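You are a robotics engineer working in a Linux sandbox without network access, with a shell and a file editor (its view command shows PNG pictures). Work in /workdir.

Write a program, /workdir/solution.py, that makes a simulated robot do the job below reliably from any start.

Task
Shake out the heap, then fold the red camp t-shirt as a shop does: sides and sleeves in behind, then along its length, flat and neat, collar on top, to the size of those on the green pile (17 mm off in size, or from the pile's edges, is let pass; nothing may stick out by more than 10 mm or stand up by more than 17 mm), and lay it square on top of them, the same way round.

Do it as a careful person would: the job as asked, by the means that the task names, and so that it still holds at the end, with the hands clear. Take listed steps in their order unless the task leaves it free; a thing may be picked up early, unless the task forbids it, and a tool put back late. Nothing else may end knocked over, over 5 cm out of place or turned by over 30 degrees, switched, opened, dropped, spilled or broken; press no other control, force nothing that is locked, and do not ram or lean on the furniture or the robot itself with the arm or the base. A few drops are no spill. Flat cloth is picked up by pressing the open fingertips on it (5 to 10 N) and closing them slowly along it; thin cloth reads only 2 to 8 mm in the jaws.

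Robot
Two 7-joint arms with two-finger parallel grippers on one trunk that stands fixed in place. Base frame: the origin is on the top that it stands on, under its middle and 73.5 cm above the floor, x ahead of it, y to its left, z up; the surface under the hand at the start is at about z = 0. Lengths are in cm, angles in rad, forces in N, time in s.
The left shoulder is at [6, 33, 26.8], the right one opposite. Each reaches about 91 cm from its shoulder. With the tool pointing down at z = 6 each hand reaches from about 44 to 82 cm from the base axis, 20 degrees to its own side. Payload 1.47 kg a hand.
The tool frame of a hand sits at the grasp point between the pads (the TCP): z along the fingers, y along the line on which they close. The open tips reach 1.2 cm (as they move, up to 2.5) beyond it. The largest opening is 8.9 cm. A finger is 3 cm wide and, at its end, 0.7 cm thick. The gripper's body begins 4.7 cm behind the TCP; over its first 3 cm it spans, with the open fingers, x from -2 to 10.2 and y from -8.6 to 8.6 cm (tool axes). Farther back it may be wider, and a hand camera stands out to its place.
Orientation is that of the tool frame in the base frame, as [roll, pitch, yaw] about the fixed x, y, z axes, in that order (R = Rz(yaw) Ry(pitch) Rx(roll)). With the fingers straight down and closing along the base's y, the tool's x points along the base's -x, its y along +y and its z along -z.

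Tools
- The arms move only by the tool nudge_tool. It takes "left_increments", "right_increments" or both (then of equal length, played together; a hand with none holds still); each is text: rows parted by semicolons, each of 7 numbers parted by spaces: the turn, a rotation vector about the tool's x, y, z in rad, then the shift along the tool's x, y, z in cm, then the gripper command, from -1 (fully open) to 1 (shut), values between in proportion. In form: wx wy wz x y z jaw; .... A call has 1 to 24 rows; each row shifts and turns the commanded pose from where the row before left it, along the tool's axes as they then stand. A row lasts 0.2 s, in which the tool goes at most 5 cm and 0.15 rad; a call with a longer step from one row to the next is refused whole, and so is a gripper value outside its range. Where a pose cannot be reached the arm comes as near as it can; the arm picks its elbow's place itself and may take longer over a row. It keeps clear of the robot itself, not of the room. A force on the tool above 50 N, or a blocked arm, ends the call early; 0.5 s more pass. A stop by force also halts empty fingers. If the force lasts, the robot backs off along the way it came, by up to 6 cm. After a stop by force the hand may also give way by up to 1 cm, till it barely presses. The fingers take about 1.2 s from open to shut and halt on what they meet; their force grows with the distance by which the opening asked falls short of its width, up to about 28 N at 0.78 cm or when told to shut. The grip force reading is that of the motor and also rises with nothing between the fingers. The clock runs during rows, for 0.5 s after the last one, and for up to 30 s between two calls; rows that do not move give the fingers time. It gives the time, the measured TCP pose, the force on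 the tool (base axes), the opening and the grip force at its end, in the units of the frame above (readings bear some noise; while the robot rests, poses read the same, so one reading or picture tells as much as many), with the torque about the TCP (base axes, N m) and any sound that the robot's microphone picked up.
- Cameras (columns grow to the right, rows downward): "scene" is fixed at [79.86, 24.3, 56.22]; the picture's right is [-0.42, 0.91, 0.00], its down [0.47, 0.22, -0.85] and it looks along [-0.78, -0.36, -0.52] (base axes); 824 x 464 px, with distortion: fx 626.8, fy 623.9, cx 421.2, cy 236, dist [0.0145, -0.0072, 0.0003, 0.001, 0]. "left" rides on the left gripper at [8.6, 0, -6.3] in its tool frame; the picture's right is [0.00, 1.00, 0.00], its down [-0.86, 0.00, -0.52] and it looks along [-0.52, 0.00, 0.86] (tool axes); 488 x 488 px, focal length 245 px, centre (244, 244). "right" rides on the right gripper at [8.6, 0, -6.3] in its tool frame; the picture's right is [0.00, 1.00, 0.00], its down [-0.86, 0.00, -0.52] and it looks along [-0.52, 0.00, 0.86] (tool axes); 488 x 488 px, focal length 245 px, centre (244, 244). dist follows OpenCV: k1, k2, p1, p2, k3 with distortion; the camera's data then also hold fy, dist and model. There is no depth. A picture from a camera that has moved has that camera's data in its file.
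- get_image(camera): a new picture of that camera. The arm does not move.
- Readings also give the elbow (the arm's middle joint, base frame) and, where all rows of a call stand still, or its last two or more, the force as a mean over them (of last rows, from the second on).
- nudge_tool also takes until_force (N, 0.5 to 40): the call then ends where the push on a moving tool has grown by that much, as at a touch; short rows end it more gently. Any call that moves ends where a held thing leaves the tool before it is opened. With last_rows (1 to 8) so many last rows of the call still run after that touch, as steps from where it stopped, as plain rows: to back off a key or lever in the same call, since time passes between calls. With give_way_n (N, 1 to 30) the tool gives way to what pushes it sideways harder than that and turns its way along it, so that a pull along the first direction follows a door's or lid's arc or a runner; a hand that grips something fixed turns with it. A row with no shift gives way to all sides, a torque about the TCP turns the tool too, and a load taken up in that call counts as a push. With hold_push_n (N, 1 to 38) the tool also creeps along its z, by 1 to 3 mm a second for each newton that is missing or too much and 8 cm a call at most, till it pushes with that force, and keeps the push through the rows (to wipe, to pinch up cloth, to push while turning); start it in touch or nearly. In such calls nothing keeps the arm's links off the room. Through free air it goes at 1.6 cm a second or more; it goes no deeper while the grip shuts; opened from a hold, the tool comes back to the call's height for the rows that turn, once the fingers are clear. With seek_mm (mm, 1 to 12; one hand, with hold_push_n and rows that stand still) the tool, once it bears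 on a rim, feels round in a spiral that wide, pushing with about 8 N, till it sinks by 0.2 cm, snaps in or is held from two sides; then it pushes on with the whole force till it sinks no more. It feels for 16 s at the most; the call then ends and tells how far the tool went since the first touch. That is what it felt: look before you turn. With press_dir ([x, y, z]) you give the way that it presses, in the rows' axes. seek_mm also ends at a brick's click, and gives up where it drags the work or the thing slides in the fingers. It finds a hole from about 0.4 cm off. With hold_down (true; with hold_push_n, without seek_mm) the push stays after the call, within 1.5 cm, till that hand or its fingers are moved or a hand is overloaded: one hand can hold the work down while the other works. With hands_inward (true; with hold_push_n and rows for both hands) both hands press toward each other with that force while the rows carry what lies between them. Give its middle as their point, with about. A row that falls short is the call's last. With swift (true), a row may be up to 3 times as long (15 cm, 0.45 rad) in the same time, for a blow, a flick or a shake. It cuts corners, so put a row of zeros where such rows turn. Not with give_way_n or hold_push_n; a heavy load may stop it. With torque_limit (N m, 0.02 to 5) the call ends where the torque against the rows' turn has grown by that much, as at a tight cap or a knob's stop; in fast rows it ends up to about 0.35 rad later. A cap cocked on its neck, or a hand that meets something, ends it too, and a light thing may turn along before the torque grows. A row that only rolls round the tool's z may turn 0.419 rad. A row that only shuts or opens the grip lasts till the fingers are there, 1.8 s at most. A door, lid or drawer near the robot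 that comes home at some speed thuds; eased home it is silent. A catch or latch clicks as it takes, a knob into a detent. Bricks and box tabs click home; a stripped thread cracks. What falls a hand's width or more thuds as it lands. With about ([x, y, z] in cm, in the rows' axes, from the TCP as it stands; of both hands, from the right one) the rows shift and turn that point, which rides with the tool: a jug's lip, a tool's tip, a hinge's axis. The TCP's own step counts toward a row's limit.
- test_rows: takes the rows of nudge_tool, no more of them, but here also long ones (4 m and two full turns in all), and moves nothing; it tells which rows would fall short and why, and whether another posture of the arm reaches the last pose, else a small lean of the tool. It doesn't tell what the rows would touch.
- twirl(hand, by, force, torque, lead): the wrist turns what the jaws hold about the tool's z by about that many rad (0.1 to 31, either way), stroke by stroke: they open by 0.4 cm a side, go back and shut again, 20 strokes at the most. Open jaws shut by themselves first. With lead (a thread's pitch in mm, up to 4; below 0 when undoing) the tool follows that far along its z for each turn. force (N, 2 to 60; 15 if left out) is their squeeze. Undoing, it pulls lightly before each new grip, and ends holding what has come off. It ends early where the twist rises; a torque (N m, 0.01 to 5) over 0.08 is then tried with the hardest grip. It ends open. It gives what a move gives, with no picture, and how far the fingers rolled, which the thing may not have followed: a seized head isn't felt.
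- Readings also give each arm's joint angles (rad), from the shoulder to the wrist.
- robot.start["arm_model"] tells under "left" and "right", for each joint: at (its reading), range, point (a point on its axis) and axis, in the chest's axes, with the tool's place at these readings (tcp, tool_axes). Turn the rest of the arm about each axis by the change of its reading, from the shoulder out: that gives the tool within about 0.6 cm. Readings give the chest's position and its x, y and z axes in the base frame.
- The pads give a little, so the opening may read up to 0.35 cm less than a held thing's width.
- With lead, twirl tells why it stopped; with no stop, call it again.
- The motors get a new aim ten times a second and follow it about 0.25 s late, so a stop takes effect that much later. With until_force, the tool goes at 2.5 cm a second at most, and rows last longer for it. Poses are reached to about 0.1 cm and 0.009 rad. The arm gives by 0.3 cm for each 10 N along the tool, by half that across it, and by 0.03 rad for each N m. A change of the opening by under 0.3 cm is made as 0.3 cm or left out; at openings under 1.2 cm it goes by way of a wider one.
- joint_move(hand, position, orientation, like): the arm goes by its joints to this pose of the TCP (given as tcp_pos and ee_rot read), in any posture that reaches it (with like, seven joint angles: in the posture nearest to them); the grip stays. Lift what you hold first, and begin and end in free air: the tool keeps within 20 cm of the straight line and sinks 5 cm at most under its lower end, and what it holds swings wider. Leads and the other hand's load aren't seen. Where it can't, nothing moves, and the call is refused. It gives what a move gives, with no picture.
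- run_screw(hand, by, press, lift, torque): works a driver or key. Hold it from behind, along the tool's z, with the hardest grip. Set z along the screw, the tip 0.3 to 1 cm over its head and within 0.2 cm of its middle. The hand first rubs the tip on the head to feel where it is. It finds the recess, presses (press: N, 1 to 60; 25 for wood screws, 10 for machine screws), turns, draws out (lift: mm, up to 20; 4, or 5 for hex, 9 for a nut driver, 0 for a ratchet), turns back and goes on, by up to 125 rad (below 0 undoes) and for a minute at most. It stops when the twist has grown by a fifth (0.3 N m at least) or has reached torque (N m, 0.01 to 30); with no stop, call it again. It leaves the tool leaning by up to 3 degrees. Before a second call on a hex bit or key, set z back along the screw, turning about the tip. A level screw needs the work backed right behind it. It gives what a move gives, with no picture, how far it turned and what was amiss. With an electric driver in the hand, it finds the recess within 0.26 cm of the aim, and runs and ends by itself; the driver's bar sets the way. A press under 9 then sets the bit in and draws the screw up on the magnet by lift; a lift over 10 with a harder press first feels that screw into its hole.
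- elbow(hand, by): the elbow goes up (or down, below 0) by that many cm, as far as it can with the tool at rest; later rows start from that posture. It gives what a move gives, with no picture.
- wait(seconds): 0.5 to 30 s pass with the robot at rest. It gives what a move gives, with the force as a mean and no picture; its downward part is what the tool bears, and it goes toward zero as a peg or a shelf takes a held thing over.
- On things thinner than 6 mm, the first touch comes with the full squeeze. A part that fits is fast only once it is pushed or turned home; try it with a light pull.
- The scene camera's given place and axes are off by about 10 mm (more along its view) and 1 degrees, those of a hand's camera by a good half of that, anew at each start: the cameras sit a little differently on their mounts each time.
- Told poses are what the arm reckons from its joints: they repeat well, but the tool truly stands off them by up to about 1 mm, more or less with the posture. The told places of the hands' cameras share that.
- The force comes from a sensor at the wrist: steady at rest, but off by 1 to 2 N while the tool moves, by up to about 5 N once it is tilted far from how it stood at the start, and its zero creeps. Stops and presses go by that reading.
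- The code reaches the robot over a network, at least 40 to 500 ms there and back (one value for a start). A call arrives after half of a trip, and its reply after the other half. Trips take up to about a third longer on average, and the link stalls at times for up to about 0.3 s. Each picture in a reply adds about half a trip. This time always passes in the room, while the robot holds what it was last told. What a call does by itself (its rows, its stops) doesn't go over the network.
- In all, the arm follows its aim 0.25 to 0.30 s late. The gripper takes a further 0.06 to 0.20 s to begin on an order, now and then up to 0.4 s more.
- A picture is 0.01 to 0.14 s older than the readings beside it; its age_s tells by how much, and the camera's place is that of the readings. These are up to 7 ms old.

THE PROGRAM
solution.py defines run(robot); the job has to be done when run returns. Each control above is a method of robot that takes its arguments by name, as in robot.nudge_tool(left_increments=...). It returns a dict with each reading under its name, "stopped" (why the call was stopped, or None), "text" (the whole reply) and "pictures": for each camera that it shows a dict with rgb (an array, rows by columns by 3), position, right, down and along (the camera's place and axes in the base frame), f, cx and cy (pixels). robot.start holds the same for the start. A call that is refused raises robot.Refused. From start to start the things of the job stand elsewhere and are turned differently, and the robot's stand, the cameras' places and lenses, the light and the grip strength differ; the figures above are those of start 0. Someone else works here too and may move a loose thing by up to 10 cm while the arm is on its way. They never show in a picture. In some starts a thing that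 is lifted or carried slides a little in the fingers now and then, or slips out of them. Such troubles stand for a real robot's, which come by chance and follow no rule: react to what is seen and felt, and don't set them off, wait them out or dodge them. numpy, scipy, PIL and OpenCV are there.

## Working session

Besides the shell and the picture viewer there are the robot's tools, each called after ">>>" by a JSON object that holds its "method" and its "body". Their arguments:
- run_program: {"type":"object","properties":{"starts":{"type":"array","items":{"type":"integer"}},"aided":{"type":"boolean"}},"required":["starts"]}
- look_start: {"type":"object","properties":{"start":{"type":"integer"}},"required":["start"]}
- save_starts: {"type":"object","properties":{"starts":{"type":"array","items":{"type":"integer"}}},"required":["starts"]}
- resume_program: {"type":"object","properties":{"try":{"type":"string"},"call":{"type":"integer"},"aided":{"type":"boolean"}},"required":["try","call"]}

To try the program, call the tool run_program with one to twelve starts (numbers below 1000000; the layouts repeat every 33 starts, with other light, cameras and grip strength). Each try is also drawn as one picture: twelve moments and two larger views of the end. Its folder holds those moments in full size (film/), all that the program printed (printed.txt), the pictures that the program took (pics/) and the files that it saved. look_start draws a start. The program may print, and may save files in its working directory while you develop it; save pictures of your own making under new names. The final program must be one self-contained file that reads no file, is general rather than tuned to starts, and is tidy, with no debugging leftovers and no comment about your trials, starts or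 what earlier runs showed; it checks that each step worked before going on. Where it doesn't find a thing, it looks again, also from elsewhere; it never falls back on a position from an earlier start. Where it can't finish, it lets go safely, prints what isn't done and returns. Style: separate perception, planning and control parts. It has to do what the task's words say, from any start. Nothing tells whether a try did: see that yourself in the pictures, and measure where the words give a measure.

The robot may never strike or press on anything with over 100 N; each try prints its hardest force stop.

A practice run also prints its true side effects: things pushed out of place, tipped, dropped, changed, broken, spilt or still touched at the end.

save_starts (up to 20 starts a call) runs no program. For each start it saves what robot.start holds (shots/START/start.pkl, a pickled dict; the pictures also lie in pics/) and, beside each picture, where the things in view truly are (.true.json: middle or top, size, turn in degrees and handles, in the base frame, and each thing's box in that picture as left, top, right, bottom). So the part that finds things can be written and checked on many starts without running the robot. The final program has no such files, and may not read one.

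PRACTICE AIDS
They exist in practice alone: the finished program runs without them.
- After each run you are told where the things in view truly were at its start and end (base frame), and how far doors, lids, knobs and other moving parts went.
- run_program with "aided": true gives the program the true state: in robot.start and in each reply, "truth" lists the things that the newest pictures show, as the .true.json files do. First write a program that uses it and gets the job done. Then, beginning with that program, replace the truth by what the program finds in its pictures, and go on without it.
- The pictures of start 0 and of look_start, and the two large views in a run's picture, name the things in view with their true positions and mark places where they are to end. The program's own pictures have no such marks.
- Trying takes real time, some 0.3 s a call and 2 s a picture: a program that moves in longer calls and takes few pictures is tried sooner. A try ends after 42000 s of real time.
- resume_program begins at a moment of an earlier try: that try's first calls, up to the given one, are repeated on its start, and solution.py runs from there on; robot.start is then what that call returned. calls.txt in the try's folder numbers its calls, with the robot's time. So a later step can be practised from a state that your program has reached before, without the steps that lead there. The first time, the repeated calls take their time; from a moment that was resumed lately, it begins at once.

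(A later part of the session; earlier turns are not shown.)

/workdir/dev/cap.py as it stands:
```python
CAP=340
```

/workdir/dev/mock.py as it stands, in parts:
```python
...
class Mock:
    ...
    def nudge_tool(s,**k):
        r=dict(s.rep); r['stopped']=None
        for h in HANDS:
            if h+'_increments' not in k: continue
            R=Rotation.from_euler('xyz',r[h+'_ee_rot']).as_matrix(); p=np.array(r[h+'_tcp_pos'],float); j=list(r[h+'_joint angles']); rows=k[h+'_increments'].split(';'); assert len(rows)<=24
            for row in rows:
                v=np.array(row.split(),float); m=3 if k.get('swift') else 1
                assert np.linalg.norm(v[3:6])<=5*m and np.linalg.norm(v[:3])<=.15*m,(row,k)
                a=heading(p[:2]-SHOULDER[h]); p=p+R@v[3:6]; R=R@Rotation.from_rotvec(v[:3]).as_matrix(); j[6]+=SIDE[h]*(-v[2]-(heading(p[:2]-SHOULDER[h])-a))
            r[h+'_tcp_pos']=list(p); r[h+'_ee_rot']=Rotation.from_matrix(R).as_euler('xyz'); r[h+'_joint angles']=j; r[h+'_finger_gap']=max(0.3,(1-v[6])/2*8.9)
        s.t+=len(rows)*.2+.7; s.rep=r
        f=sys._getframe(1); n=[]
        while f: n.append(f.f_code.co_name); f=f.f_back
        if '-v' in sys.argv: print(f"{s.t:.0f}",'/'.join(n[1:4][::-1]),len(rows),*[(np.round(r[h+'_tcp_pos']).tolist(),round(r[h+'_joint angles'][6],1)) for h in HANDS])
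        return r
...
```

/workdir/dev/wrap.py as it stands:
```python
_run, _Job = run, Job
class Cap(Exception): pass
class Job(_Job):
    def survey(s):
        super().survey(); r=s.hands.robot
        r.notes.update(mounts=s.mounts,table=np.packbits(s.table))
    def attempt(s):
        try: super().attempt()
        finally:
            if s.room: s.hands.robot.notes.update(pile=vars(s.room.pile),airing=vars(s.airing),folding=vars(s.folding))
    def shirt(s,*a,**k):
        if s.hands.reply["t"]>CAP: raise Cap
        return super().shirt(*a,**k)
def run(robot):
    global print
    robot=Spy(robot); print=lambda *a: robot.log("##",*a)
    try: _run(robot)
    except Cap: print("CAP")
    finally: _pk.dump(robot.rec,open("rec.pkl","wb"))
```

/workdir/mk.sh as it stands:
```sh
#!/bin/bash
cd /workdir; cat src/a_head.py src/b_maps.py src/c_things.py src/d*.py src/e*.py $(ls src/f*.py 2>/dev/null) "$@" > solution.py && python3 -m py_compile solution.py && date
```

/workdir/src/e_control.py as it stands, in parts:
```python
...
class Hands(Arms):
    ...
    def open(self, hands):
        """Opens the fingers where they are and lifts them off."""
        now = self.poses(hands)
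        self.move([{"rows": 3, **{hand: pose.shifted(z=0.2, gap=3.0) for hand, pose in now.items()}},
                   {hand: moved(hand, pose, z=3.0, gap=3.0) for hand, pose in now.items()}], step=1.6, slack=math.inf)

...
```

>>> {"method": "run_program", "body": {"starts": [8,6,1,0,3,14,20,29,4,18,25,9], "aided": true}}

```text
start 8: the program crashed; ended at 4 s after 1 calls; force stops 0; side effects: none; picture: runs/027_start8/film.png
truly, at the start (base frame, cm): red camp t-shirt middle [41.7, -7.1, 2.9], its own corners (two of the hem, then the upper outer ends) [[36.8, -3.9, 0.1], [43.1, -4.9, 0.1], [50.1, -4.5, 0.2], [34.6, -9.6, 0.1]], the middle of its top edge [47.5, -8.3, 1.7], 20% lying open; folded green t-shirt middle [51.6, 40.8, 4.0], turned 76.0 degrees
truly, at the end (base frame, cm): red camp t-shirt middle [41.7, -7.1, 2.9], its own corners (two of the hem, then the upper outer ends) [[36.8, -3.9, 0.1], [43.1, -4.9, 0.1], [50.1, -4.5, 0.2], [34.6, -9.6, 0.1]], the middle of its top edge [47.5, -8.3, 1.7], 20% lying open
Traceback (most recent call last):
  File "solution.py", line 1388, in run
    try: _run(robot)
         ~~~~^^^^^^^
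  File "solution.py", line 1325, in run
    job.survey()
    ~~~~~~~~~~^^
  File "solution.py", line 1376, in survey
    super().survey(); r=s.hands.robot
    ~~~~~~~~~~~~~~^^
  File "solution.py", line 1078, in survey
    self.hands.travel(leg)
    ~~~~~~~~~~~~~~~~~^^^^^
  File "solution.py", line 994, in travel
    self.move([leg], slack=math.inf)
    ~~~~~~~~~^^^^^^^^^^^^^^^^^^^^^^^
  File "solution.py", line 960, in move
    self.reply = self.robot.nudge_tool(**self.increments(track, first, last), **options)
                 ~~~~~~~~~~~~~~~~~~~~~^^^^^^^^^^^^^^^^^^^^^^^^^^^^^^^^^^^^^^^^^^^^^^^^^^
  File "solution.py", line 1368, in call
    s.log(f"[{s.n}] {tag} t={rep['t']} real={_tm.time()-s.t0:.0f}",*[f"| {h[0]} {[round(x,1) for x in rep[h+'_tcp_pos']]} F{rep[h+'_wrist_force']} g{rep[h+'_finger_gap']} e{rep[h+'_elbow'][2]:.0f}".replace(", ",",") for h in ("left","right")],
    ~~~~~^^^^^^^^^^^^^^^^^^^^^^^^^^^^^^^^^^^^^^^^^^^^^^^^^^^^^^^^^^^^^^^^^^^^^^^^^^^^^^^^^^^^^^^^^^^^^^^^^^^^^^^^^^^^^^^^^^^^^^^^^^^^^^^^^^^^^^^^^^^^^^^^^^^^^^^^^^^^^^^^^^^^^^^^^^^^^^^^^^^^^^^^^^^^^^^^^^^^^^^^^^^^^^^^^^^^^^^^^^^^^^^^^^^^^^^^^^
  File "solution.py", line 1350, in log
    def log(s,*a): print(*a,file=s.f,flush=True)
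                   ~~~~~^^^^^^^^^^^^^^^^^^^^^^^^
TypeError: run.<locals>.<lambda>() got an unexpected keyword argument 'file'

start 6: the program crashed; ended at 4 s after 1 calls; force stops 0; side effects: none; picture: runs/027_start6/film.png
truly, at the start (base frame, cm): red camp t-shirt middle [53.3, -2.2, 2.9], its own corners (two of the hem, then the upper outer ends) [[47.8, -0.4, 0.1], [54.1, 0.2, 0.1], [60.8, 2.4, 0.2], [47.1, -6.5, 0.1]], the middle of its top edge [59.2, -1.8, 1.7], 20% lying open; folded green t-shirt middle [50.2, 41.6, 4.0], turned 104.0 degrees; folded green t-shirt middle [50.3, 40.6, 1.9], turned 101.0 degrees; shirt board middle [50.5, 41.3, 0.5], turned 102.0 degrees
truly, at the end (base frame, cm): red camp t-shirt middle [53.3, -2.2, 2.9], its own corners (two of the hem, then the upper outer ends) [[47.8, -0.4, 0.1], [54.1, 0.2, 0.1], [60.8, 2.4, 0.2], [47.1, -6.5, 0.1]], the middle of its top edge [59.2, -1.8, 1.7], 20% lying open
Traceback (most recent call last):
  File "solution.py", line 1388, in run
    try: _run(robot)
         ~~~~^^^^^^^
  File "solution.py", line 1325, in run
    job.survey()
    ~~~~~~~~~~^^
  File "solution.py", line 1376, in survey
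    super().survey(); r=s.hands.robot
    ~~~~~~~~~~~~~~^^
  File "solution.py", line 1078, in survey
    self.hands.travel(leg)
    ~~~~~~~~~~~~~~~~~^^^^^
  File "solution.py", line 994, in travel
    self.move([leg], slack=math.inf)
    ~~~~~~~~~^^^^^^^^^^^^^^^^^^^^^^^
  File "solution.py", line 960, in move
    self.reply = self.robot.nudge_tool(**self.increments(track, first, last), **options)
                 ~~~~~~~~~~~~~~~~~~~~~^^^^^^^^^^^^^^^^^^^^^^^^^^^^^^^^^^^^^^^^^^^^^^^^^^
  File "solution.py", line 1368, in call
    s.log(f"[{s.n}] {tag} t={rep['t']} real={_tm.time()-s.t0:.0f}",*[f"| {h[0]} {[round(x,1) for x in rep[h+'_tcp_pos']]} F{rep[h+'_wrist_force']} g{rep[h+'_finger_gap']} e{rep[h+'_elbow'][2]:.0f}".replace(", ",",") for h in ("left","right")],
    ~~~~~^^^^^^^^^^^^^^^^^^^^^^^^^^^^^^^^^^^^^^^^^^^^^^^^^^^^^^^^^^^^^^^^^^^^^^^^^^^^^^^^^^^^^^^^^^^^^^^^^^^^^^^^^^^^^^^^^^^^^^^^^^^^^^^^^^^^^^^^^^^^^^^^^^^^^^^^^^^^^^^^^^^^^^^^^^^^^^^^^^^^^^^^^^^^^^^^^^^^^^^^^^^^^^^^^^^^^^^^^^^^^^^^^^^^^^^^^^
  File "solution.py", line 1350, in log
    def log(s,*a): print(*a,file=s.f,flush=True)
                   ~~~~~^^^^^^^^^^^^^^^^^^^^^^^^
TypeError: run.<locals>.<lambda>() got an unexpected keyword argument 'file'

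start 1: the program crashed; ended at 4 s after 1 calls; force stops 0; side effects: none; picture: runs/027_start1/film.png
truly, at the start (base frame, cm): red camp t-shirt middle [49.4, -4.7, 2.9], its own corners (two of the hem, then the upper outer ends) [[43.9, -2.6, 0.1], [50.2, -2.2, 0.1], [57.0, -0.2, 0.2], [43.0, -8.7, 0.1]], the middle of its top edge [55.3, -4.4, 1.7], 20% lying open; folded green t-shirt middle [51.8, 41.4, 4.0], turned 102.0 degrees; folded green t-shirt middle [51.9, 40.5, 1.9], turned 99.0 degrees; shirt board middle [52.2, 41.2, 0.5], turned 100.0 degrees
truly, at the end (base frame, cm): red camp t-shirt middle [49.4, -4.7, 2.9], its own corners (two of the hem, then the upper outer ends) [[43.9, -2.6, 0.1], [50.2, -2.2, 0.1], [57.0, -0.2, 0.2], [43.0, -8.7, 0.1]], the middle of its top edge [55.3, -4.4, 1.7], 20% lying open
Traceback (most recent call last):
  File "solution.py", line 1388, in run
    try: _run(robot)
         ~~~~^^^^^^^
  File "solution.py", line 1325, in run
    job.survey()
    ~~~~~~~~~~^^
  File "solution.py", line 1376, in survey
    super().survey(); r=s.hands.robot
    ~~~~~~~~~~~~~~^^
  File "solution.py", line 1078, in survey
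    self.hands.travel(leg)
    ~~~~~~~~~~~~~~~~~^^^^^
  File "solution.py", line 994, in travel
    self.move([leg], slack=math.inf)
    ~~~~~~~~~^^^^^^^^^^^^^^^^^^^^^^^
  File "solution.py", line 960, in move
    self.reply = self.robot.nudge_tool(**self.increments(track, first, last), **options)
                 ~~~~~~~~~~~~~~~~~~~~~^^^^^^^^^^^^^^^^^^^^^^^^^^^^^^^^^^^^^^^^^^^^^^^^^^
  File "solution.py", line 1368, in call
    s.log(f"[{s.n}] {tag} t={rep['t']} real={_tm.time()-s.t0:.0f}",*[f"| {h[0]} {[round(x,1) for x in rep[h+'_tcp_pos']]} F{rep[h+'_wrist_force']} g{rep[h+'_finger_gap']} e{rep[h+'_elbow'][2]:.0f}".replace(", ",",") for h in ("left","right")],
    ~~~~~^^^^^^^^^^^^^^^^^^^^^^^^^^^^^^^^^^^^^^^^^^^^^^^^^^^^^^^^^^^^^^^^^^^^^^^^^^^^^^^^^^^^^^^^^^^^^^^^^^^^^^^^^^^^^^^^^^^^^^^^^^^^^^^^^^^^^^^^^^^^^^^^^^^^^^^^^^^^^^^^^^^^^^^^^^^^^^^^^^^^^^^^^^^^^^^^^^^^^^^^^^^^^^^^^^^^^^^^^^^^^^^^^^^^^^^^^^
  File "solution.py", line 1350, in log
    def log(s,*a): print(*a,file=s.f,flush=True)
                   ~~~~~^^^^^^^^^^^^^^^^^^^^^^^^
TypeError: run.<locals>.<lambda>() got an unexpected keyword argument 'file'

start 0: the program crashed; ended at 4 s after 1 calls; force stops 0; side effects: none; picture: runs/027_start0/film.png
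truly, at the start (base frame, cm): red camp t-shirt middle [34.5, -2.2, 2.9], its own corners (two of the hem, then the upper outer ends) [[28.7, -1.1, 0.1], [34.9, 0.4, 0.1], [41.2, 3.5, 0.2], [28.9, -7.2, 0.1]], the middle of its top edge [40.3, -0.9, 1.7], 20% lying open; folded green t-shirt middle [35.6, 44.2, 4.0], turned 118.0 degrees; folded green t-shirt middle [36.0, 44.4, 1.9], turned 115.0 degrees; shirt board middle [36.0, 44.1, 0.5], turned 117.0 degrees
truly, at the end (base frame, cm): red camp t-shirt middle [34.5, -2.2, 2.9], its own corners (two of the hem, then the upper outer ends) [[28.7, -1.1, 0.1], [34.9, 0.4, 0.1], [41.2, 3.5, 0.2], [28.9, -7.2, 0.1]], the middle of its top edge [40.3, -0.9, 1.7], 20% lying open; folded green t-shirt middle [35.6, 44.2, 4.0], turned 118.0 degrees
Traceback (most recent call last):
  File "solution.py", line 1388, in run
    try: _run(robot)
         ~~~~^^^^^^^
  File "solution.py", line 1325, in run
    job.survey()
    ~~~~~~~~~~^^
  File "solution.py", line 1376, in survey
    super().survey(); r=s.hands.robot
    ~~~~~~~~~~~~~~^^
  File "solution.py", line 1078, in survey
    self.hands.travel(leg)
    ~~~~~~~~~~~~~~~~~^^^^^
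  File "solution.py", line 994, in travel
    self.move([leg], slack=math.inf)
    ~~~~~~~~~^^^^^^^^^^^^^^^^^^^^^^^
  File "solution.py", line 960, in move
    self.reply = self.robot.nudge_tool(**self.increments(track, first, last), **options)
                 ~~~~~~~~~~~~~~~~~~~~~^^^^^^^^^^^^^^^^^^^^^^^^^^^^^^^^^^^^^^^^^^^^^^^^^^
  File "solution.py", line 1368, in call
    s.log(f"[{s.n}] {tag} t={rep['t']} real={_tm.time()-s.t0:.0f}",*[f"| {h[0]} {[round(x,1) for x in rep[h+'_tcp_pos']]} F{rep[h+'_wrist_force']} g{rep[h+'_finger_gap']} e{rep[h+'_elbow'][2]:.0f}".replace(", ",",") for h in ("left","right")],
    ~~~~~^^^^^^^^^^^^^^^^^^^^^^^^^^^^^^^^^^^^^^^^^^^^^^^^^^^^^^^^^^^^^^^^^^^^^^^^^^^^^^^^^^^^^^^^^^^^^^^^^^^^^^^^^^^^^^^^^^^^^^^^^^^^^^^^^^^^^^^^^^^^^^^^^^^^^^^^^^^^^^^^^^^^^^^^^^^^^^^^^^^^^^^^^^^^^^^^^^^^^^^^^^^^^^^^^^^^^^^^^^^^^^^^^^^^^^^^^^
  File "solution.py", line 1350, in log
    def log(s,*a): print(*a,file=s.f,flush=True)
                   ~~~~~^^^^^^^^^^^^^^^^^^^^^^^^
TypeError: run.<locals>.<lambda>() got an unexpected keyword argument 'file'

start 3: the program crashed; ended at 5 s after 1 calls; force stops 0; side effects: none; picture: runs/027_start3/film.png
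truly, at the start (base frame, cm): red camp t-shirt middle [34.3, -10.0, 2.9], its own corners (two of the hem, then the upper outer ends) [[29.0, -7.4, 0.1], [35.4, -7.6, 0.1], [42.3, -6.3, 0.2], [27.5, -13.4, 0.1]], the middle of its top edge [40.2, -10.4, 1.7], 20% lying open; folded green t-shirt middle [40.4, 24.5, 4.0], turned 116.0 degrees; folded green t-shirt middle [40.7, 24.6, 1.9], turned 113.0 degrees; shirt board middle [40.8, 24.4, 0.5], turned 115.0 degrees
truly, at the end (base frame, cm): red camp t-shirt middle [34.3, -10.0, 2.9], its own corners (two of the hem, then the upper outer ends) [[29.0, -7.4, 0.1], [35.4, -7.6, 0.1], [42.3, -6.3, 0.2], [27.5, -13.4, 0.1]], the middle of its top edge [40.2, -10.4, 1.7], 20% lying open; folded green t-shirt middle [40.4, 24.5, 4.0], turned 116.0 degrees; folded green t-shirt middle [40.7, 24.6, 1.9], turned 113.0 degrees; shirt board middle [40.8, 24.4, 0.5], turned 115.0 degrees
Traceback (most recent call last):
  File "solution.py", line 1388, in run
    try: _run(robot)
         ~~~~^^^^^^^
  File "solution.py", line 1325, in run
    job.survey()
    ~~~~~~~~~~^^
  File "solution.py", line 1376, in survey
    super().survey(); r=s.hands.robot
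    ~~~~~~~~~~~~~~^^
  File "solution.py", line 1078, in survey
    self.hands.travel(leg)
    ~~~~~~~~~~~~~~~~~^^^^^
  File "solution.py", line 994, in travel
    self.move([leg], slack=math.inf)
    ~~~~~~~~~^^^^^^^^^^^^^^^^^^^^^^^
  File "solution.py", line 960, in move
    self.reply = self.robot.nudge_tool(**self.increments(track, first, last), **options)
                 ~~~~~~~~~~~~~~~~~~~~~^^^^^^^^^^^^^^^^^^^^^^^^^^^^^^^^^^^^^^^^^^^^^^^^^^
  File "solution.py", line 1368, in call
    s.log(f"[{s.n}] {tag} t={rep['t']} real={_tm.time()-s.t0:.0f}",*[f"| {h[0]} {[round(x,1) for x in rep[h+'_tcp_pos']]} F{rep[h+'_wrist_force']} g{rep[h+'_finger_gap']} e{rep[h+'_elbow'][2]:.0f}".replace(", ",",") for h in ("left","right")],
    ~~~~~^^^^^^^^^^^^^^^^^^^^^^^^^^^^^^^^^^^^^^^^^^^^^^^^^^^^^^^^^^^^^^^^^^^^^^^^^^^^^^^^^^^^^^^^^^^^^^^^^^^^^^^^^^^^^^^^^^^^^^^^^^^^^^^^^^^^^^^^^^^^^^^^^^^^^^^^^^^^^^^^^^^^^^^^^^^^^^^^^^^^^^^^^^^^^^^^^^^^^^^^^^^^^^^^^^^^^^^^^^^^^^^^^^^^^^^^^^
  File "solution.py", line 1350, in log
    def log(s,*a): print(*a,file=s.f,flush=True)
                   ~~~~~^^^^^^^^^^^^^^^^^^^^^^^^
TypeError: run.<locals>.<lambda>() got an unexpected keyword argument 'file'

start 14: the program crashed; ended at 4 s after 1 calls; force stops 0; side effects: none; picture: runs/027_start14/film.png
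truly, at the start (base frame, cm): red camp t-shirt middle [37.1, 2.9, 2.9], its own corners (two of the hem, then the upper outer ends) [[31.3, 3.6, 0.1], [37.4, 5.5, 0.1], [43.5, 9.0, 0.1], [31.9, -2.5, 0.1]], the middle of its top edge [42.8, 4.5, 1.7], 21% lying open; folded green t-shirt middle [24.9, 25.0, 4.0], turned 148.0 degrees; folded green t-shirt middle [25.6, 24.4, 1.9], turned 145.0 degrees; shirt board middle [25.3, 25.1, 0.5], turned 147.0 degrees
truly, at the end (base frame, cm): red camp t-shirt middle [37.1, 2.9, 2.9], its own corners (two of the hem, then the upper outer ends) [[31.3, 3.6, 0.1], [37.4, 5.5, 0.1], [43.5, 9.0, 0.1], [31.9, -2.5, 0.1]], the middle of its top edge [42.8, 4.5, 1.7], 21% lying open
Traceback (most recent call last):
  File "solution.py", line 1388, in run
    try: _run(robot)
         ~~~~^^^^^^^
  File "solution.py", line 1325, in run
    job.survey()
    ~~~~~~~~~~^^
  File "solution.py", line 1376, in survey
    super().survey(); r=s.hands.robot
    ~~~~~~~~~~~~~~^^
  File "solution.py", line 1078, in survey
    self.hands.travel(leg)
    ~~~~~~~~~~~~~~~~~^^^^^
  File "solution.py", line 994, in travel
    self.move([leg], slack=math.inf)
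    ~~~~~~~~~^^^^^^^^^^^^^^^^^^^^^^^
  File "solution.py", line 960, in move
    self.reply = self.robot.nudge_tool(**self.increments(track, first, last), **options)
                 ~~~~~~~~~~~~~~~~~~~~~^^^^^^^^^^^^^^^^^^^^^^^^^^^^^^^^^^^^^^^^^^^^^^^^^^
  File "solution.py", line 1368, in call
    s.log(f"[{s.n}] {tag} t={rep['t']} real={_tm.time()-s.t0:.0f}",*[f"| {h[0]} {[round(x,1) for x in rep[h+'_tcp_pos']]} F{rep[h+'_wrist_force']} g{rep[h+'_finger_gap']} e{rep[h+'_elbow'][2]:.0f}".replace(", ",",") for h in ("left","right")],
    ~~~~~^^^^^^^^^^^^^^^^^^^^^^^^^^^^^^^^^^^^^^^^^^^^^^^^^^^^^^^^^^^^^^^^^^^^^^^^^^^^^^^^^^^^^^^^^^^^^^^^^^^^^^^^^^^^^^^^^^^^^^^^^^^^^^^^^^^^^^^^^^^^^^^^^^^^^^^^^^^^^^^^^^^^^^^^^^^^^^^^^^^^^^^^^^^^^^^^^^^^^^^^^^^^^^^^^^^^^^^^^^^^^^^^^^^^^^^^^^
  File "solution.py", line 1350, in log
    def log(s,*a): print(*a,file=s.f,flush=True)
                   ~~~~~^^^^^^^^^^^^^^^^^^^^^^^^
TypeError: run.<locals>.<lambda>() got an unexpected keyword argument 'file'

start 20: the program crashed; ended at 4 s after 1 calls; force stops 0; side effects: none; picture: runs/027_start20/film.png
truly, at the start (base frame, cm): red camp t-shirt middle [21.1, -5.6, 2.9], its own corners (two of the hem, then the upper outer ends) [[16.8, -1.6, 0.1], [22.8, -3.6, 0.1], [29.9, -4.3, 0.2], [13.7, -6.9, 0.1]], the middle of its top edge [26.7, -7.6, 1.7], 20% lying open; folded green t-shirt middle [29.0, 30.0, 4.0], turned 95.0 degrees; folded green t-shirt middle [28.9, 29.4, 1.9], turned 92.0 degrees; shirt board middle [29.3, 29.7, 0.5], turned 94.0 degrees
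truly, at the end (base frame, cm): red camp t-shirt middle [21.1, -5.6, 2.9], its own corners (two of the hem, then the upper outer ends) [[16.8, -1.6, 0.1], [22.8, -3.6, 0.1], [29.9, -4.3, 0.2], [13.7, -6.9, 0.1]], the middle of its top edge [26.7, -7.6, 1.7], 20% lying open; folded green t-shirt middle [29.0, 30.0, 4.0], turned 95.0 degrees
Traceback (most recent call last):
  File "solution.py", line 1388, in run
    try: _run(robot)
         ~~~~^^^^^^^
  File "solution.py", line 1325, in run
    job.survey()
    ~~~~~~~~~~^^
  File "solution.py", line 1376, in survey
    super().survey(); r=s.hands.robot
    ~~~~~~~~~~~~~~^^
  File "solution.py", line 1078, in survey
    self.hands.travel(leg)
    ~~~~~~~~~~~~~~~~~^^^^^
  File "solution.py", line 994, in travel
    self.move([leg], slack=math.inf)
    ~~~~~~~~~^^^^^^^^^^^^^^^^^^^^^^^
  File "solution.py", line 960, in move
    self.reply = self.robot.nudge_tool(**self.increments(track, first, last), **options)
                 ~~~~~~~~~~~~~~~~~~~~~^^^^^^^^^^^^^^^^^^^^^^^^^^^^^^^^^^^^^^^^^^^^^^^^^^
  File "solution.py", line 1368, in call
    s.log(f"[{s.n}] {tag} t={rep['t']} real={_tm.time()-s.t0:.0f}",*[f"| {h[0]} {[round(x,1) for x in rep[h+'_tcp_pos']]} F{rep[h+'_wrist_force']} g{rep[h+'_finger_gap']} e{rep[h+'_elbow'][2]:.0f}".replace(", ",",") for h in ("left","right")],
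    ~~~~~^^^^^^^^^^^^^^^^^^^^^^^^^^^^^^^^^^^^^^^^^^^^^^^^^^^^^^^^^^^^^^^^^^^^^^^^^^^^^^^^^^^^^^^^^^^^^^^^^^^^^^^^^^^^^^^^^^^^^^^^^^^^^^^^^^^^^^^^^^^^^^^^^^^^^^^^^^^^^^^^^^^^^^^^^^^^^^^^^^^^^^^^^^^^^^^^^^^^^^^^^^^^^^^^^^^^^^^^^^^^^^^^^^^^^^^^^^
  File "solution.py", line 1350, in log
    def log(s,*a): print(*a,file=s.f,flush=True)
                   ~~~~~^^^^^^^^^^^^^^^^^^^^^^^^
TypeError: run.<locals>.<lambda>() got an unexpected keyword argument 'file'

start 29: the program crashed; ended at 4 s after 1 calls; force stops 0; side effects: none; picture: runs/027_start29/film.png
truly, at the start (base frame, cm): red camp t-shirt middle [50.3, 5.6, 2.9], its own corners (two of the hem, then the upper outer ends) [[44.6, 7.2, 0.1], [51.0, 8.1, 0.1], [57.6, 10.5, 0.2], [44.2, 1.1, 0.1]], the middle of its top edge [56.1, 6.2, 1.7], 20% lying open; folded green t-shirt middle [52.7, 46.8, 4.0], turned 78.0 degrees; folded green t-shirt middle [52.9, 46.8, 1.9], turned 75.0 degrees; shirt board middle [52.9, 46.5, 0.5], turned 77.0 degrees
truly, at the end (base frame, cm): red camp t-shirt middle [50.3, 5.6, 2.9], its own corners (two of the hem, then the upper outer ends) [[44.6, 7.2, 0.1], [51.0, 8.1, 0.1], [57.6, 10.5, 0.2], [44.2, 1.1, 0.1]], the middle of its top edge [56.1, 6.2, 1.7], 20% lying open
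Traceback (most recent call last):
  File "solution.py", line 1388, in run
    try: _run(robot)
         ~~~~^^^^^^^
  File "solution.py", line 1325, in run
    job.survey()
    ~~~~~~~~~~^^
  File "solution.py", line 1376, in survey
    super().survey(); r=s.hands.robot
    ~~~~~~~~~~~~~~^^
  File "solution.py", line 1078, in survey
    self.hands.travel(leg)
    ~~~~~~~~~~~~~~~~~^^^^^
  File "solution.py", line 994, in travel
    self.move([leg], slack=math.inf)
    ~~~~~~~~~^^^^^^^^^^^^^^^^^^^^^^^
  File "solution.py", line 960, in move
    self.reply = self.robot.nudge_tool(**self.increments(track, first, last), **options)
                 ~~~~~~~~~~~~~~~~~~~~~^^^^^^^^^^^^^^^^^^^^^^^^^^^^^^^^^^^^^^^^^^^^^^^^^^
  File "solution.py", line 1368, in call
    s.log(f"[{s.n}] {tag} t={rep['t']} real={_tm.time()-s.t0:.0f}",*[f"| {h[0]} {[round(x,1) for x in rep[h+'_tcp_pos']]} F{rep[h+'_wrist_force']} g{rep[h+'_finger_gap']} e{rep[h+'_elbow'][2]:.0f}".replace(", ",",") for h in ("left","right")],
    ~~~~~^^^^^^^^^^^^^^^^^^^^^^^^^^^^^^^^^^^^^^^^^^^^^^^^^^^^^^^^^^^^^^^^^^^^^^^^^^^^^^^^^^^^^^^^^^^^^^^^^^^^^^^^^^^^^^^^^^^^^^^^^^^^^^^^^^^^^^^^^^^^^^^^^^^^^^^^^^^^^^^^^^^^^^^^^^^^^^^^^^^^^^^^^^^^^^^^^^^^^^^^^^^^^^^^^^^^^^^^^^^^^^^^^^^^^^^^^^
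  File "solution.py", line 1350, in log
    def log(s,*a): print(*a,file=s.f,flush=True)
                   ~~~~~^^^^^^^^^^^^^^^^^^^^^^^^
TypeError: run.<locals>.<lambda>() got an unexpected keyword argument 'file'

start 4: the program crashed; ended at 4 s after 1 calls; force stops 0; side effects: none; picture: runs/027_start4/film.png
truly, at the start (base frame, cm): red camp t-shirt middle [22.4, -2.4, 2.9], its own corners (two of the hem, then the upper outer ends) [[22.7, 3.5, 0.1], [25.0, -2.5, 0.1], [28.9, -8.3, 0.2], [16.6, 2.5, 0.1]], the middle of its top edge [24.4, -7.9, 1.7], 21% lying open; folded green t-shirt middle [53.6, 28.0, 4.0], turned 67.0 degrees; folded green t-shirt middle [53.6, 27.6, 1.9], turned 64.0 degrees; shirt board middle [53.8, 27.6, 0.5], turned 66.0 degrees
truly, at the end (base frame, cm): red camp t-shirt middle [22.4, -2.4, 2.9], its own corners (two of the hem, then the upper outer ends) [[22.7, 3.5, 0.1], [25.0, -2.5, 0.1], [28.9, -8.3, 0.2], [16.6, 2.5, 0.1]], the middle of its top edge [24.4, -7.9, 1.7], 21% lying open
Traceback (most recent call last):
  File "solution.py", line 1388, in run
    try: _run(robot)
         ~~~~^^^^^^^
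  File "solution.py", line 1325, in run
    job.survey()
    ~~~~~~~~~~^^
  File "solution.py", line 1376, in survey
    super().survey(); r=s.hands.robot
    ~~~~~~~~~~~~~~^^
  File "solution.py", line 1078, in survey
    self.hands.travel(leg)
    ~~~~~~~~~~~~~~~~~^^^^^
  File "solution.py", line 994, in travel
    self.move([leg], slack=math.inf)
    ~~~~~~~~~^^^^^^^^^^^^^^^^^^^^^^^
  File "solution.py", line 960, in move
    self.reply = self.robot.nudge_tool(**self.increments(track, first, last), **options)
                 ~~~~~~~~~~~~~~~~~~~~~^^^^^^^^^^^^^^^^^^^^^^^^^^^^^^^^^^^^^^^^^^^^^^^^^^
  File "solution.py", line 1368, in call
    s.log(f"[{s.n}] {tag} t={rep['t']} real={_tm.time()-s.t0:.0f}",*[f"| {h[0]} {[round(x,1) for x in rep[h+'_tcp_pos']]} F{rep[h+'_wrist_force']} g{rep[h+'_finger_gap']} e{rep[h+'_elbow'][2]:.0f}".replace(", ",",") for h in ("left","right")],
    ~~~~~^^^^^^^^^^^^^^^^^^^^^^^^^^^^^^^^^^^^^^^^^^^^^^^^^^^^^^^^^^^^^^^^^^^^^^^^^^^^^^^^^^^^^^^^^^^^^^^^^^^^^^^^^^^^^^^^^^^^^^^^^^^^^^^^^^^^^^^^^^^^^^^^^^^^^^^^^^^^^^^^^^^^^^^^^^^^^^^^^^^^^^^^^^^^^^^^^^^^^^^^^^^^^^^^^^^^^^^^^^^^^^^^^^^^^^^^^^
  File "solution.py", line 1350, in log
    def log(s,*a): print(*a,file=s.f,flush=True)
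                   ~~~~~^^^^^^^^^^^^^^^^^^^^^^^^
TypeError: run.<locals>.<lambda>() got an unexpected keyword argument 'file'

start 18: the program crashed; ended at 4 s after 1 calls; force stops 0; side effects: none; picture: runs/027_start18/film.png
truly, at the start (base frame, cm): red camp t-shirt middle [22.6, -14.3, 2.9], its own corners (two of the hem, then the upper outer ends) [[19.0, -9.7, 0.1], [24.6, -12.7, 0.1], [31.4, -14.6, 0.2], [15.0, -14.4, 0.1]], the middle of its top edge [27.7, -17.3, 1.7], 21% lying open; folded green t-shirt middle [29.4, 25.9, 4.0], turned 105.0 degrees; folded green t-shirt middle [29.5, 25.0, 1.9], turned 102.0 degrees; shirt board middle [29.8, 25.7, 0.5], turned 104.0 degrees
truly, at the end (base frame, cm): red camp t-shirt middle [22.6, -14.3, 2.9], its own corners (two of the hem, then the upper outer ends) [[19.0, -9.7, 0.1], [24.6, -12.7, 0.1], [31.4, -14.6, 0.2], [15.0, -14.4, 0.1]], the middle of its top edge [27.7, -17.3, 1.7], 21% lying open; folded green t-shirt middle [29.4, 25.9, 4.0], turned 105.0 degrees; folded green t-shirt middle [29.5, 25.0, 1.9], turned 102.0 degrees; shirt board middle [29.8, 25.7, 0.5], turned 104.0 degrees
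Traceback (most recent call last):
  File "solution.py", line 1388, in run
    try: _run(robot)
         ~~~~^^^^^^^
  File "solution.py", line 1325, in run
    job.survey()
    ~~~~~~~~~~^^
  File "solution.py", line 1376, in survey
    super().survey(); r=s.hands.robot
    ~~~~~~~~~~~~~~^^
  File "solution.py", line 1078, in survey
    self.hands.travel(leg)
    ~~~~~~~~~~~~~~~~~^^^^^
  File "solution.py", line 994, in travel
    self.move([leg], slack=math.inf)
    ~~~~~~~~~^^^^^^^^^^^^^^^^^^^^^^^
  File "solution.py", line 960, in move
    self.reply = self.robot.nudge_tool(**self.increments(track, first, last), **options)
                 ~~~~~~~~~~~~~~~~~~~~~^^^^^^^^^^^^^^^^^^^^^^^^^^^^^^^^^^^^^^^^^^^^^^^^^^
  File "solution.py", line 1368, in call
    s.log(f"[{s.n}] {tag} t={rep['t']} real={_tm.time()-s.t0:.0f}",*[f"| {h[0]} {[round(x,1) for x in rep[h+'_tcp_pos']]} F{rep[h+'_wrist_force']} g{rep[h+'_finger_gap']} e{rep[h+'_elbow'][2]:.0f}".replace(", ",",") for h in ("left","right")],
    ~~~~~^^^^^^^^^^^^^^^^^^^^^^^^^^^^^^^^^^^^^^^^^^^^^^^^^^^^^^^^^^^^^^^^^^^^^^^^^^^^^^^^^^^^^^^^^^^^^^^^^^^^^^^^^^^^^^^^^^^^^^^^^^^^^^^^^^^^^^^^^^^^^^^^^^^^^^^^^^^^^^^^^^^^^^^^^^^^^^^^^^^^^^^^^^^^^^^^^^^^^^^^^^^^^^^^^^^^^^^^^^^^^^^^^^^^^^^^^^
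  File "solution.py", line 1350, in log
    def log(s,*a): print(*a,file=s.f,flush=True)
                   ~~~~~^^^^^^^^^^^^^^^^^^^^^^^^
TypeError: run.<locals>.<lambda>() got an unexpected keyword argument 'file'

start 25: the program crashed; ended at 4 s after 1 calls; force stops 0; side effects: none; picture: runs/027_start25/film.png
truly, at the start (base frame, cm): red camp t-shirt middle [27.2, -12.3, 2.9], its own corners (two of the hem, then the upper outer ends) [[23.3, -8.0, 0.1], [29.1, -10.6, 0.1], [36.0, -12.0, 0.2], [19.7, -12.9, 0.1]], the middle of its top edge [32.5, -14.9, 1.7], 20% lying open; folded green t-shirt middle [28.3, 20.3, 4.0], turned 77.0 degrees; folded green t-shirt middle [28.5, 20.2, 1.9], turned 74.0 degrees; shirt board middle [28.5, 20.0, 0.5], turned 76.0 degrees
truly, at the end (base frame, cm): red camp t-shirt middle [27.2, -12.3, 2.9], its own corners (two of the hem, then the upper outer ends) [[23.3, -8.0, 0.1], [29.1, -10.6, 0.1], [36.0, -12.0, 0.2], [19.7, -12.9, 0.1]], the middle of its top edge [32.5, -14.9, 1.7], 20% lying open; folded green t-shirt middle [28.3, 20.3, 4.0], turned 77.0 degrees; folded green t-shirt middle [28.5, 20.2, 1.9], turned 74.0 degrees; shirt board middle [28.5, 20.0, 0.5], turned 76.0 degrees
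Traceback (most recent call last):
  File "solution.py", line 1388, in run
    try: _run(robot)
         ~~~~^^^^^^^
  File "solution.py", line 1325, in run
    job.survey()
    ~~~~~~~~~~^^
  File "solution.py", line 1376, in survey
    super().survey(); r=s.hands.robot
    ~~~~~~~~~~~~~~^^
  File "solution.py", line 1078, in survey
    self.hands.travel(leg)
    ~~~~~~~~~~~~~~~~~^^^^^
  File "solution.py", line 994, in travel
    self.move([leg], slack=math.inf)
    ~~~~~~~~~^^^^^^^^^^^^^^^^^^^^^^^
  File "solution.py", line 960, in move
    self.reply = self.robot.nudge_tool(**self.increments(track, first, last), **options)
                 ~~~~~~~~~~~~~~~~~~~~~^^^^^^^^^^^^^^^^^^^^^^^^^^^^^^^^^^^^^^^^^^^^^^^^^^
  File "solution.py", line 1368, in call
    s.log(f"[{s.n}] {tag} t={rep['t']} real={_tm.time()-s.t0:.0f}",*[f"| {h[0]} {[round(x,1) for x in rep[h+'_tcp_pos']]} F{rep[h+'_wrist_force']} g{rep[h+'_finger_gap']} e{rep[h+'_elbow'][2]:.0f}".replace(", ",",") for h in ("left","right")],
    ~~~~~^^^^^^^^^^^^^^^^^^^^^^^^^^^^^^^^^^^^^^^^^^^^^^^^^^^^^^^^^^^^^^^^^^^^^^^^^^^^^^^^^^^^^^^^^^^^^^^^^^^^^^^^^^^^^^^^^^^^^^^^^^^^^^^^^^^^^^^^^^^^^^^^^^^^^^^^^^^^^^^^^^^^^^^^^^^^^^^^^^^^^^^^^^^^^^^^^^^^^^^^^^^^^^^^^^^^^^^^^^^^^^^^^^^^^^^^^^
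  File "solution.py", line 1350, in log
    def log(s,*a): print(*a,file=s.f,flush=True)
                   ~~~~~^^^^^^^^^^^^^^^^^^^^^^^^
TypeError: run.<locals>.<lambda>() got an unexpected keyword argument 'file'

start 9: the program crashed; ended at 4 s after 1 calls; force stops 0; side effects: none; picture: runs/027_start9/film.png
truly, at the start (base frame, cm): red camp t-shirt middle [44.3, -8.7, 2.9], its own corners (two of the hem, then the upper outer ends) [[39.0, -6.2, 0.1], [45.4, -6.3, 0.1], [52.3, -5.0, 0.2], [37.6, -12.1, 0.1]], the middle of its top edge [50.2, -9.0, 1.7], 20% lying open; folded green t-shirt middle [44.1, 29.9, 4.0], turned 106.0 degrees; folded green t-shirt middle [44.3, 29.1, 1.9], turned 103.0 degrees; shirt board middle [44.5, 29.7, 0.5], turned 105.0 degrees
truly, at the end (base frame, cm): red camp t-shirt middle [44.3, -8.7, 2.9], its own corners (two of the hem, then the upper outer ends) [[39.0, -6.2, 0.1], [45.4, -6.3, 0.1], [52.3, -5.0, 0.2], [37.6, -12.1, 0.1]], the middle of its top edge [50.2, -9.0, 1.7], 20% lying open
Traceback (most recent call last):
  File "solution.py", line 1388, in run
    try: _run(robot)
         ~~~~^^^^^^^
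  File "solution.py", line 1325, in run
    job.survey()
    ~~~~~~~~~~^^
  File "solution.py", line 1376, in survey
    super().survey(); r=s.hands.robot
    ~~~~~~~~~~~~~~^^
  File "solution.py", line 1078, in survey
    self.hands.travel(leg)
    ~~~~~~~~~~~~~~~~~^^^^^
  File "solution.py", line 994, in travel
    self.move([leg], slack=math.inf)
    ~~~~~~~~~^^^^^^^^^^^^^^^^^^^^^^^
  File "solution.py", line 960, in move
    self.reply = self.robot.nudge_tool(**self.increments(track, first, last), **options)
                 ~~~~~~~~~~~~~~~~~~~~~^^^^^^^^^^^^^^^^^^^^^^^^^^^^^^^^^^^^^^^^^^^^^^^^^^
  File "solution.py", line 1368, in call
    s.log(f"[{s.n}] {tag} t={rep['t']} real={_tm.time()-s.t0:.0f}",*[f"| {h[0]} {[round(x,1) for x in rep[h+'_tcp_pos']]} F{rep[h+'_wrist_force']} g{rep[h+'_finger_gap']} e{rep[h+'_elbow'][2]:.0f}".replace(", ",",") for h in ("left","right")],
    ~~~~~^^^^^^^^^^^^^^^^^^^^^^^^^^^^^^^^^^^^^^^^^^^^^^^^^^^^^^^^^^^^^^^^^^^^^^^^^^^^^^^^^^^^^^^^^^^^^^^^^^^^^^^^^^^^^^^^^^^^^^^^^^^^^^^^^^^^^^^^^^^^^^^^^^^^^^^^^^^^^^^^^^^^^^^^^^^^^^^^^^^^^^^^^^^^^^^^^^^^^^^^^^^^^^^^^^^^^^^^^^^^^^^^^^^^^^^^^^
  File "solution.py", line 1350, in log
    def log(s,*a): print(*a,file=s.f,flush=True)
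                   ~~~~~^^^^^^^^^^^^^^^^^^^^^^^^
TypeError: run.<locals>.<lambda>() got an unexpected keyword argument 'file'
```

```bash
cd /workdir && sed -i 's/def log(s,\*a): print(\*a,file=s.f,flush=True)/def log(s,*a): s.f.write(" ".join(map(str,a))+"\\n"); s.f.flush()/' dev/spy.py && python3 - <<'E'
p='dev/wrap.py'; s=open(p).read()
s=s.replace('''    except Cap: print("CAP")
''','''    except Cap: print("CAP")
    except Exception:
        import traceback; print("CRASH",traceback.format_exc())
''')
open(p,'w').write(s)
E
./mk.sh dev/spy.py dev/wrap.py dev/cap.py; sed -i "s/r=dict(s.rep); r\['stopped'\]=None/r=dict(s.rep); r['stopped']=None; r['text']=''; r['t']=s.t/" dev/mock.py; mkdir -p /tmp/m && cd /tmp/m && python3 /workdir/dev/mock.py 8; grep '##' log.txt; tail -2 log.txt | cut -c1-250; rm -rf /workdir/runs/027_*
```

```text
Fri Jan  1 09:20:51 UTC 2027
## laid out: 1.00 of the outline is in place
## the first side: 0.2 cm off
## the width: 0.6 cm off
## the width: 0.6 cm off
## the size: 0.1 cm off
## the size: 0.4 cm off
## the place on the pile: 0.4 cm off
## The red shirt lies folded on the green pile.
[121] put_down/travel t=247.59999999999994 real=2 | l [np.float64(27.0),np.float64(47.0),np.float64(30.5)] F[0.0,0.0,0.1] g4.0000160000000005 e55 | r [np.float64(27.0),np.float64(-47.0),np.float64(30.5)] F[-0.1,0.0,0.1] g4.0000160000000005 e52 
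## The red shirt lies folded on the green pile.
```

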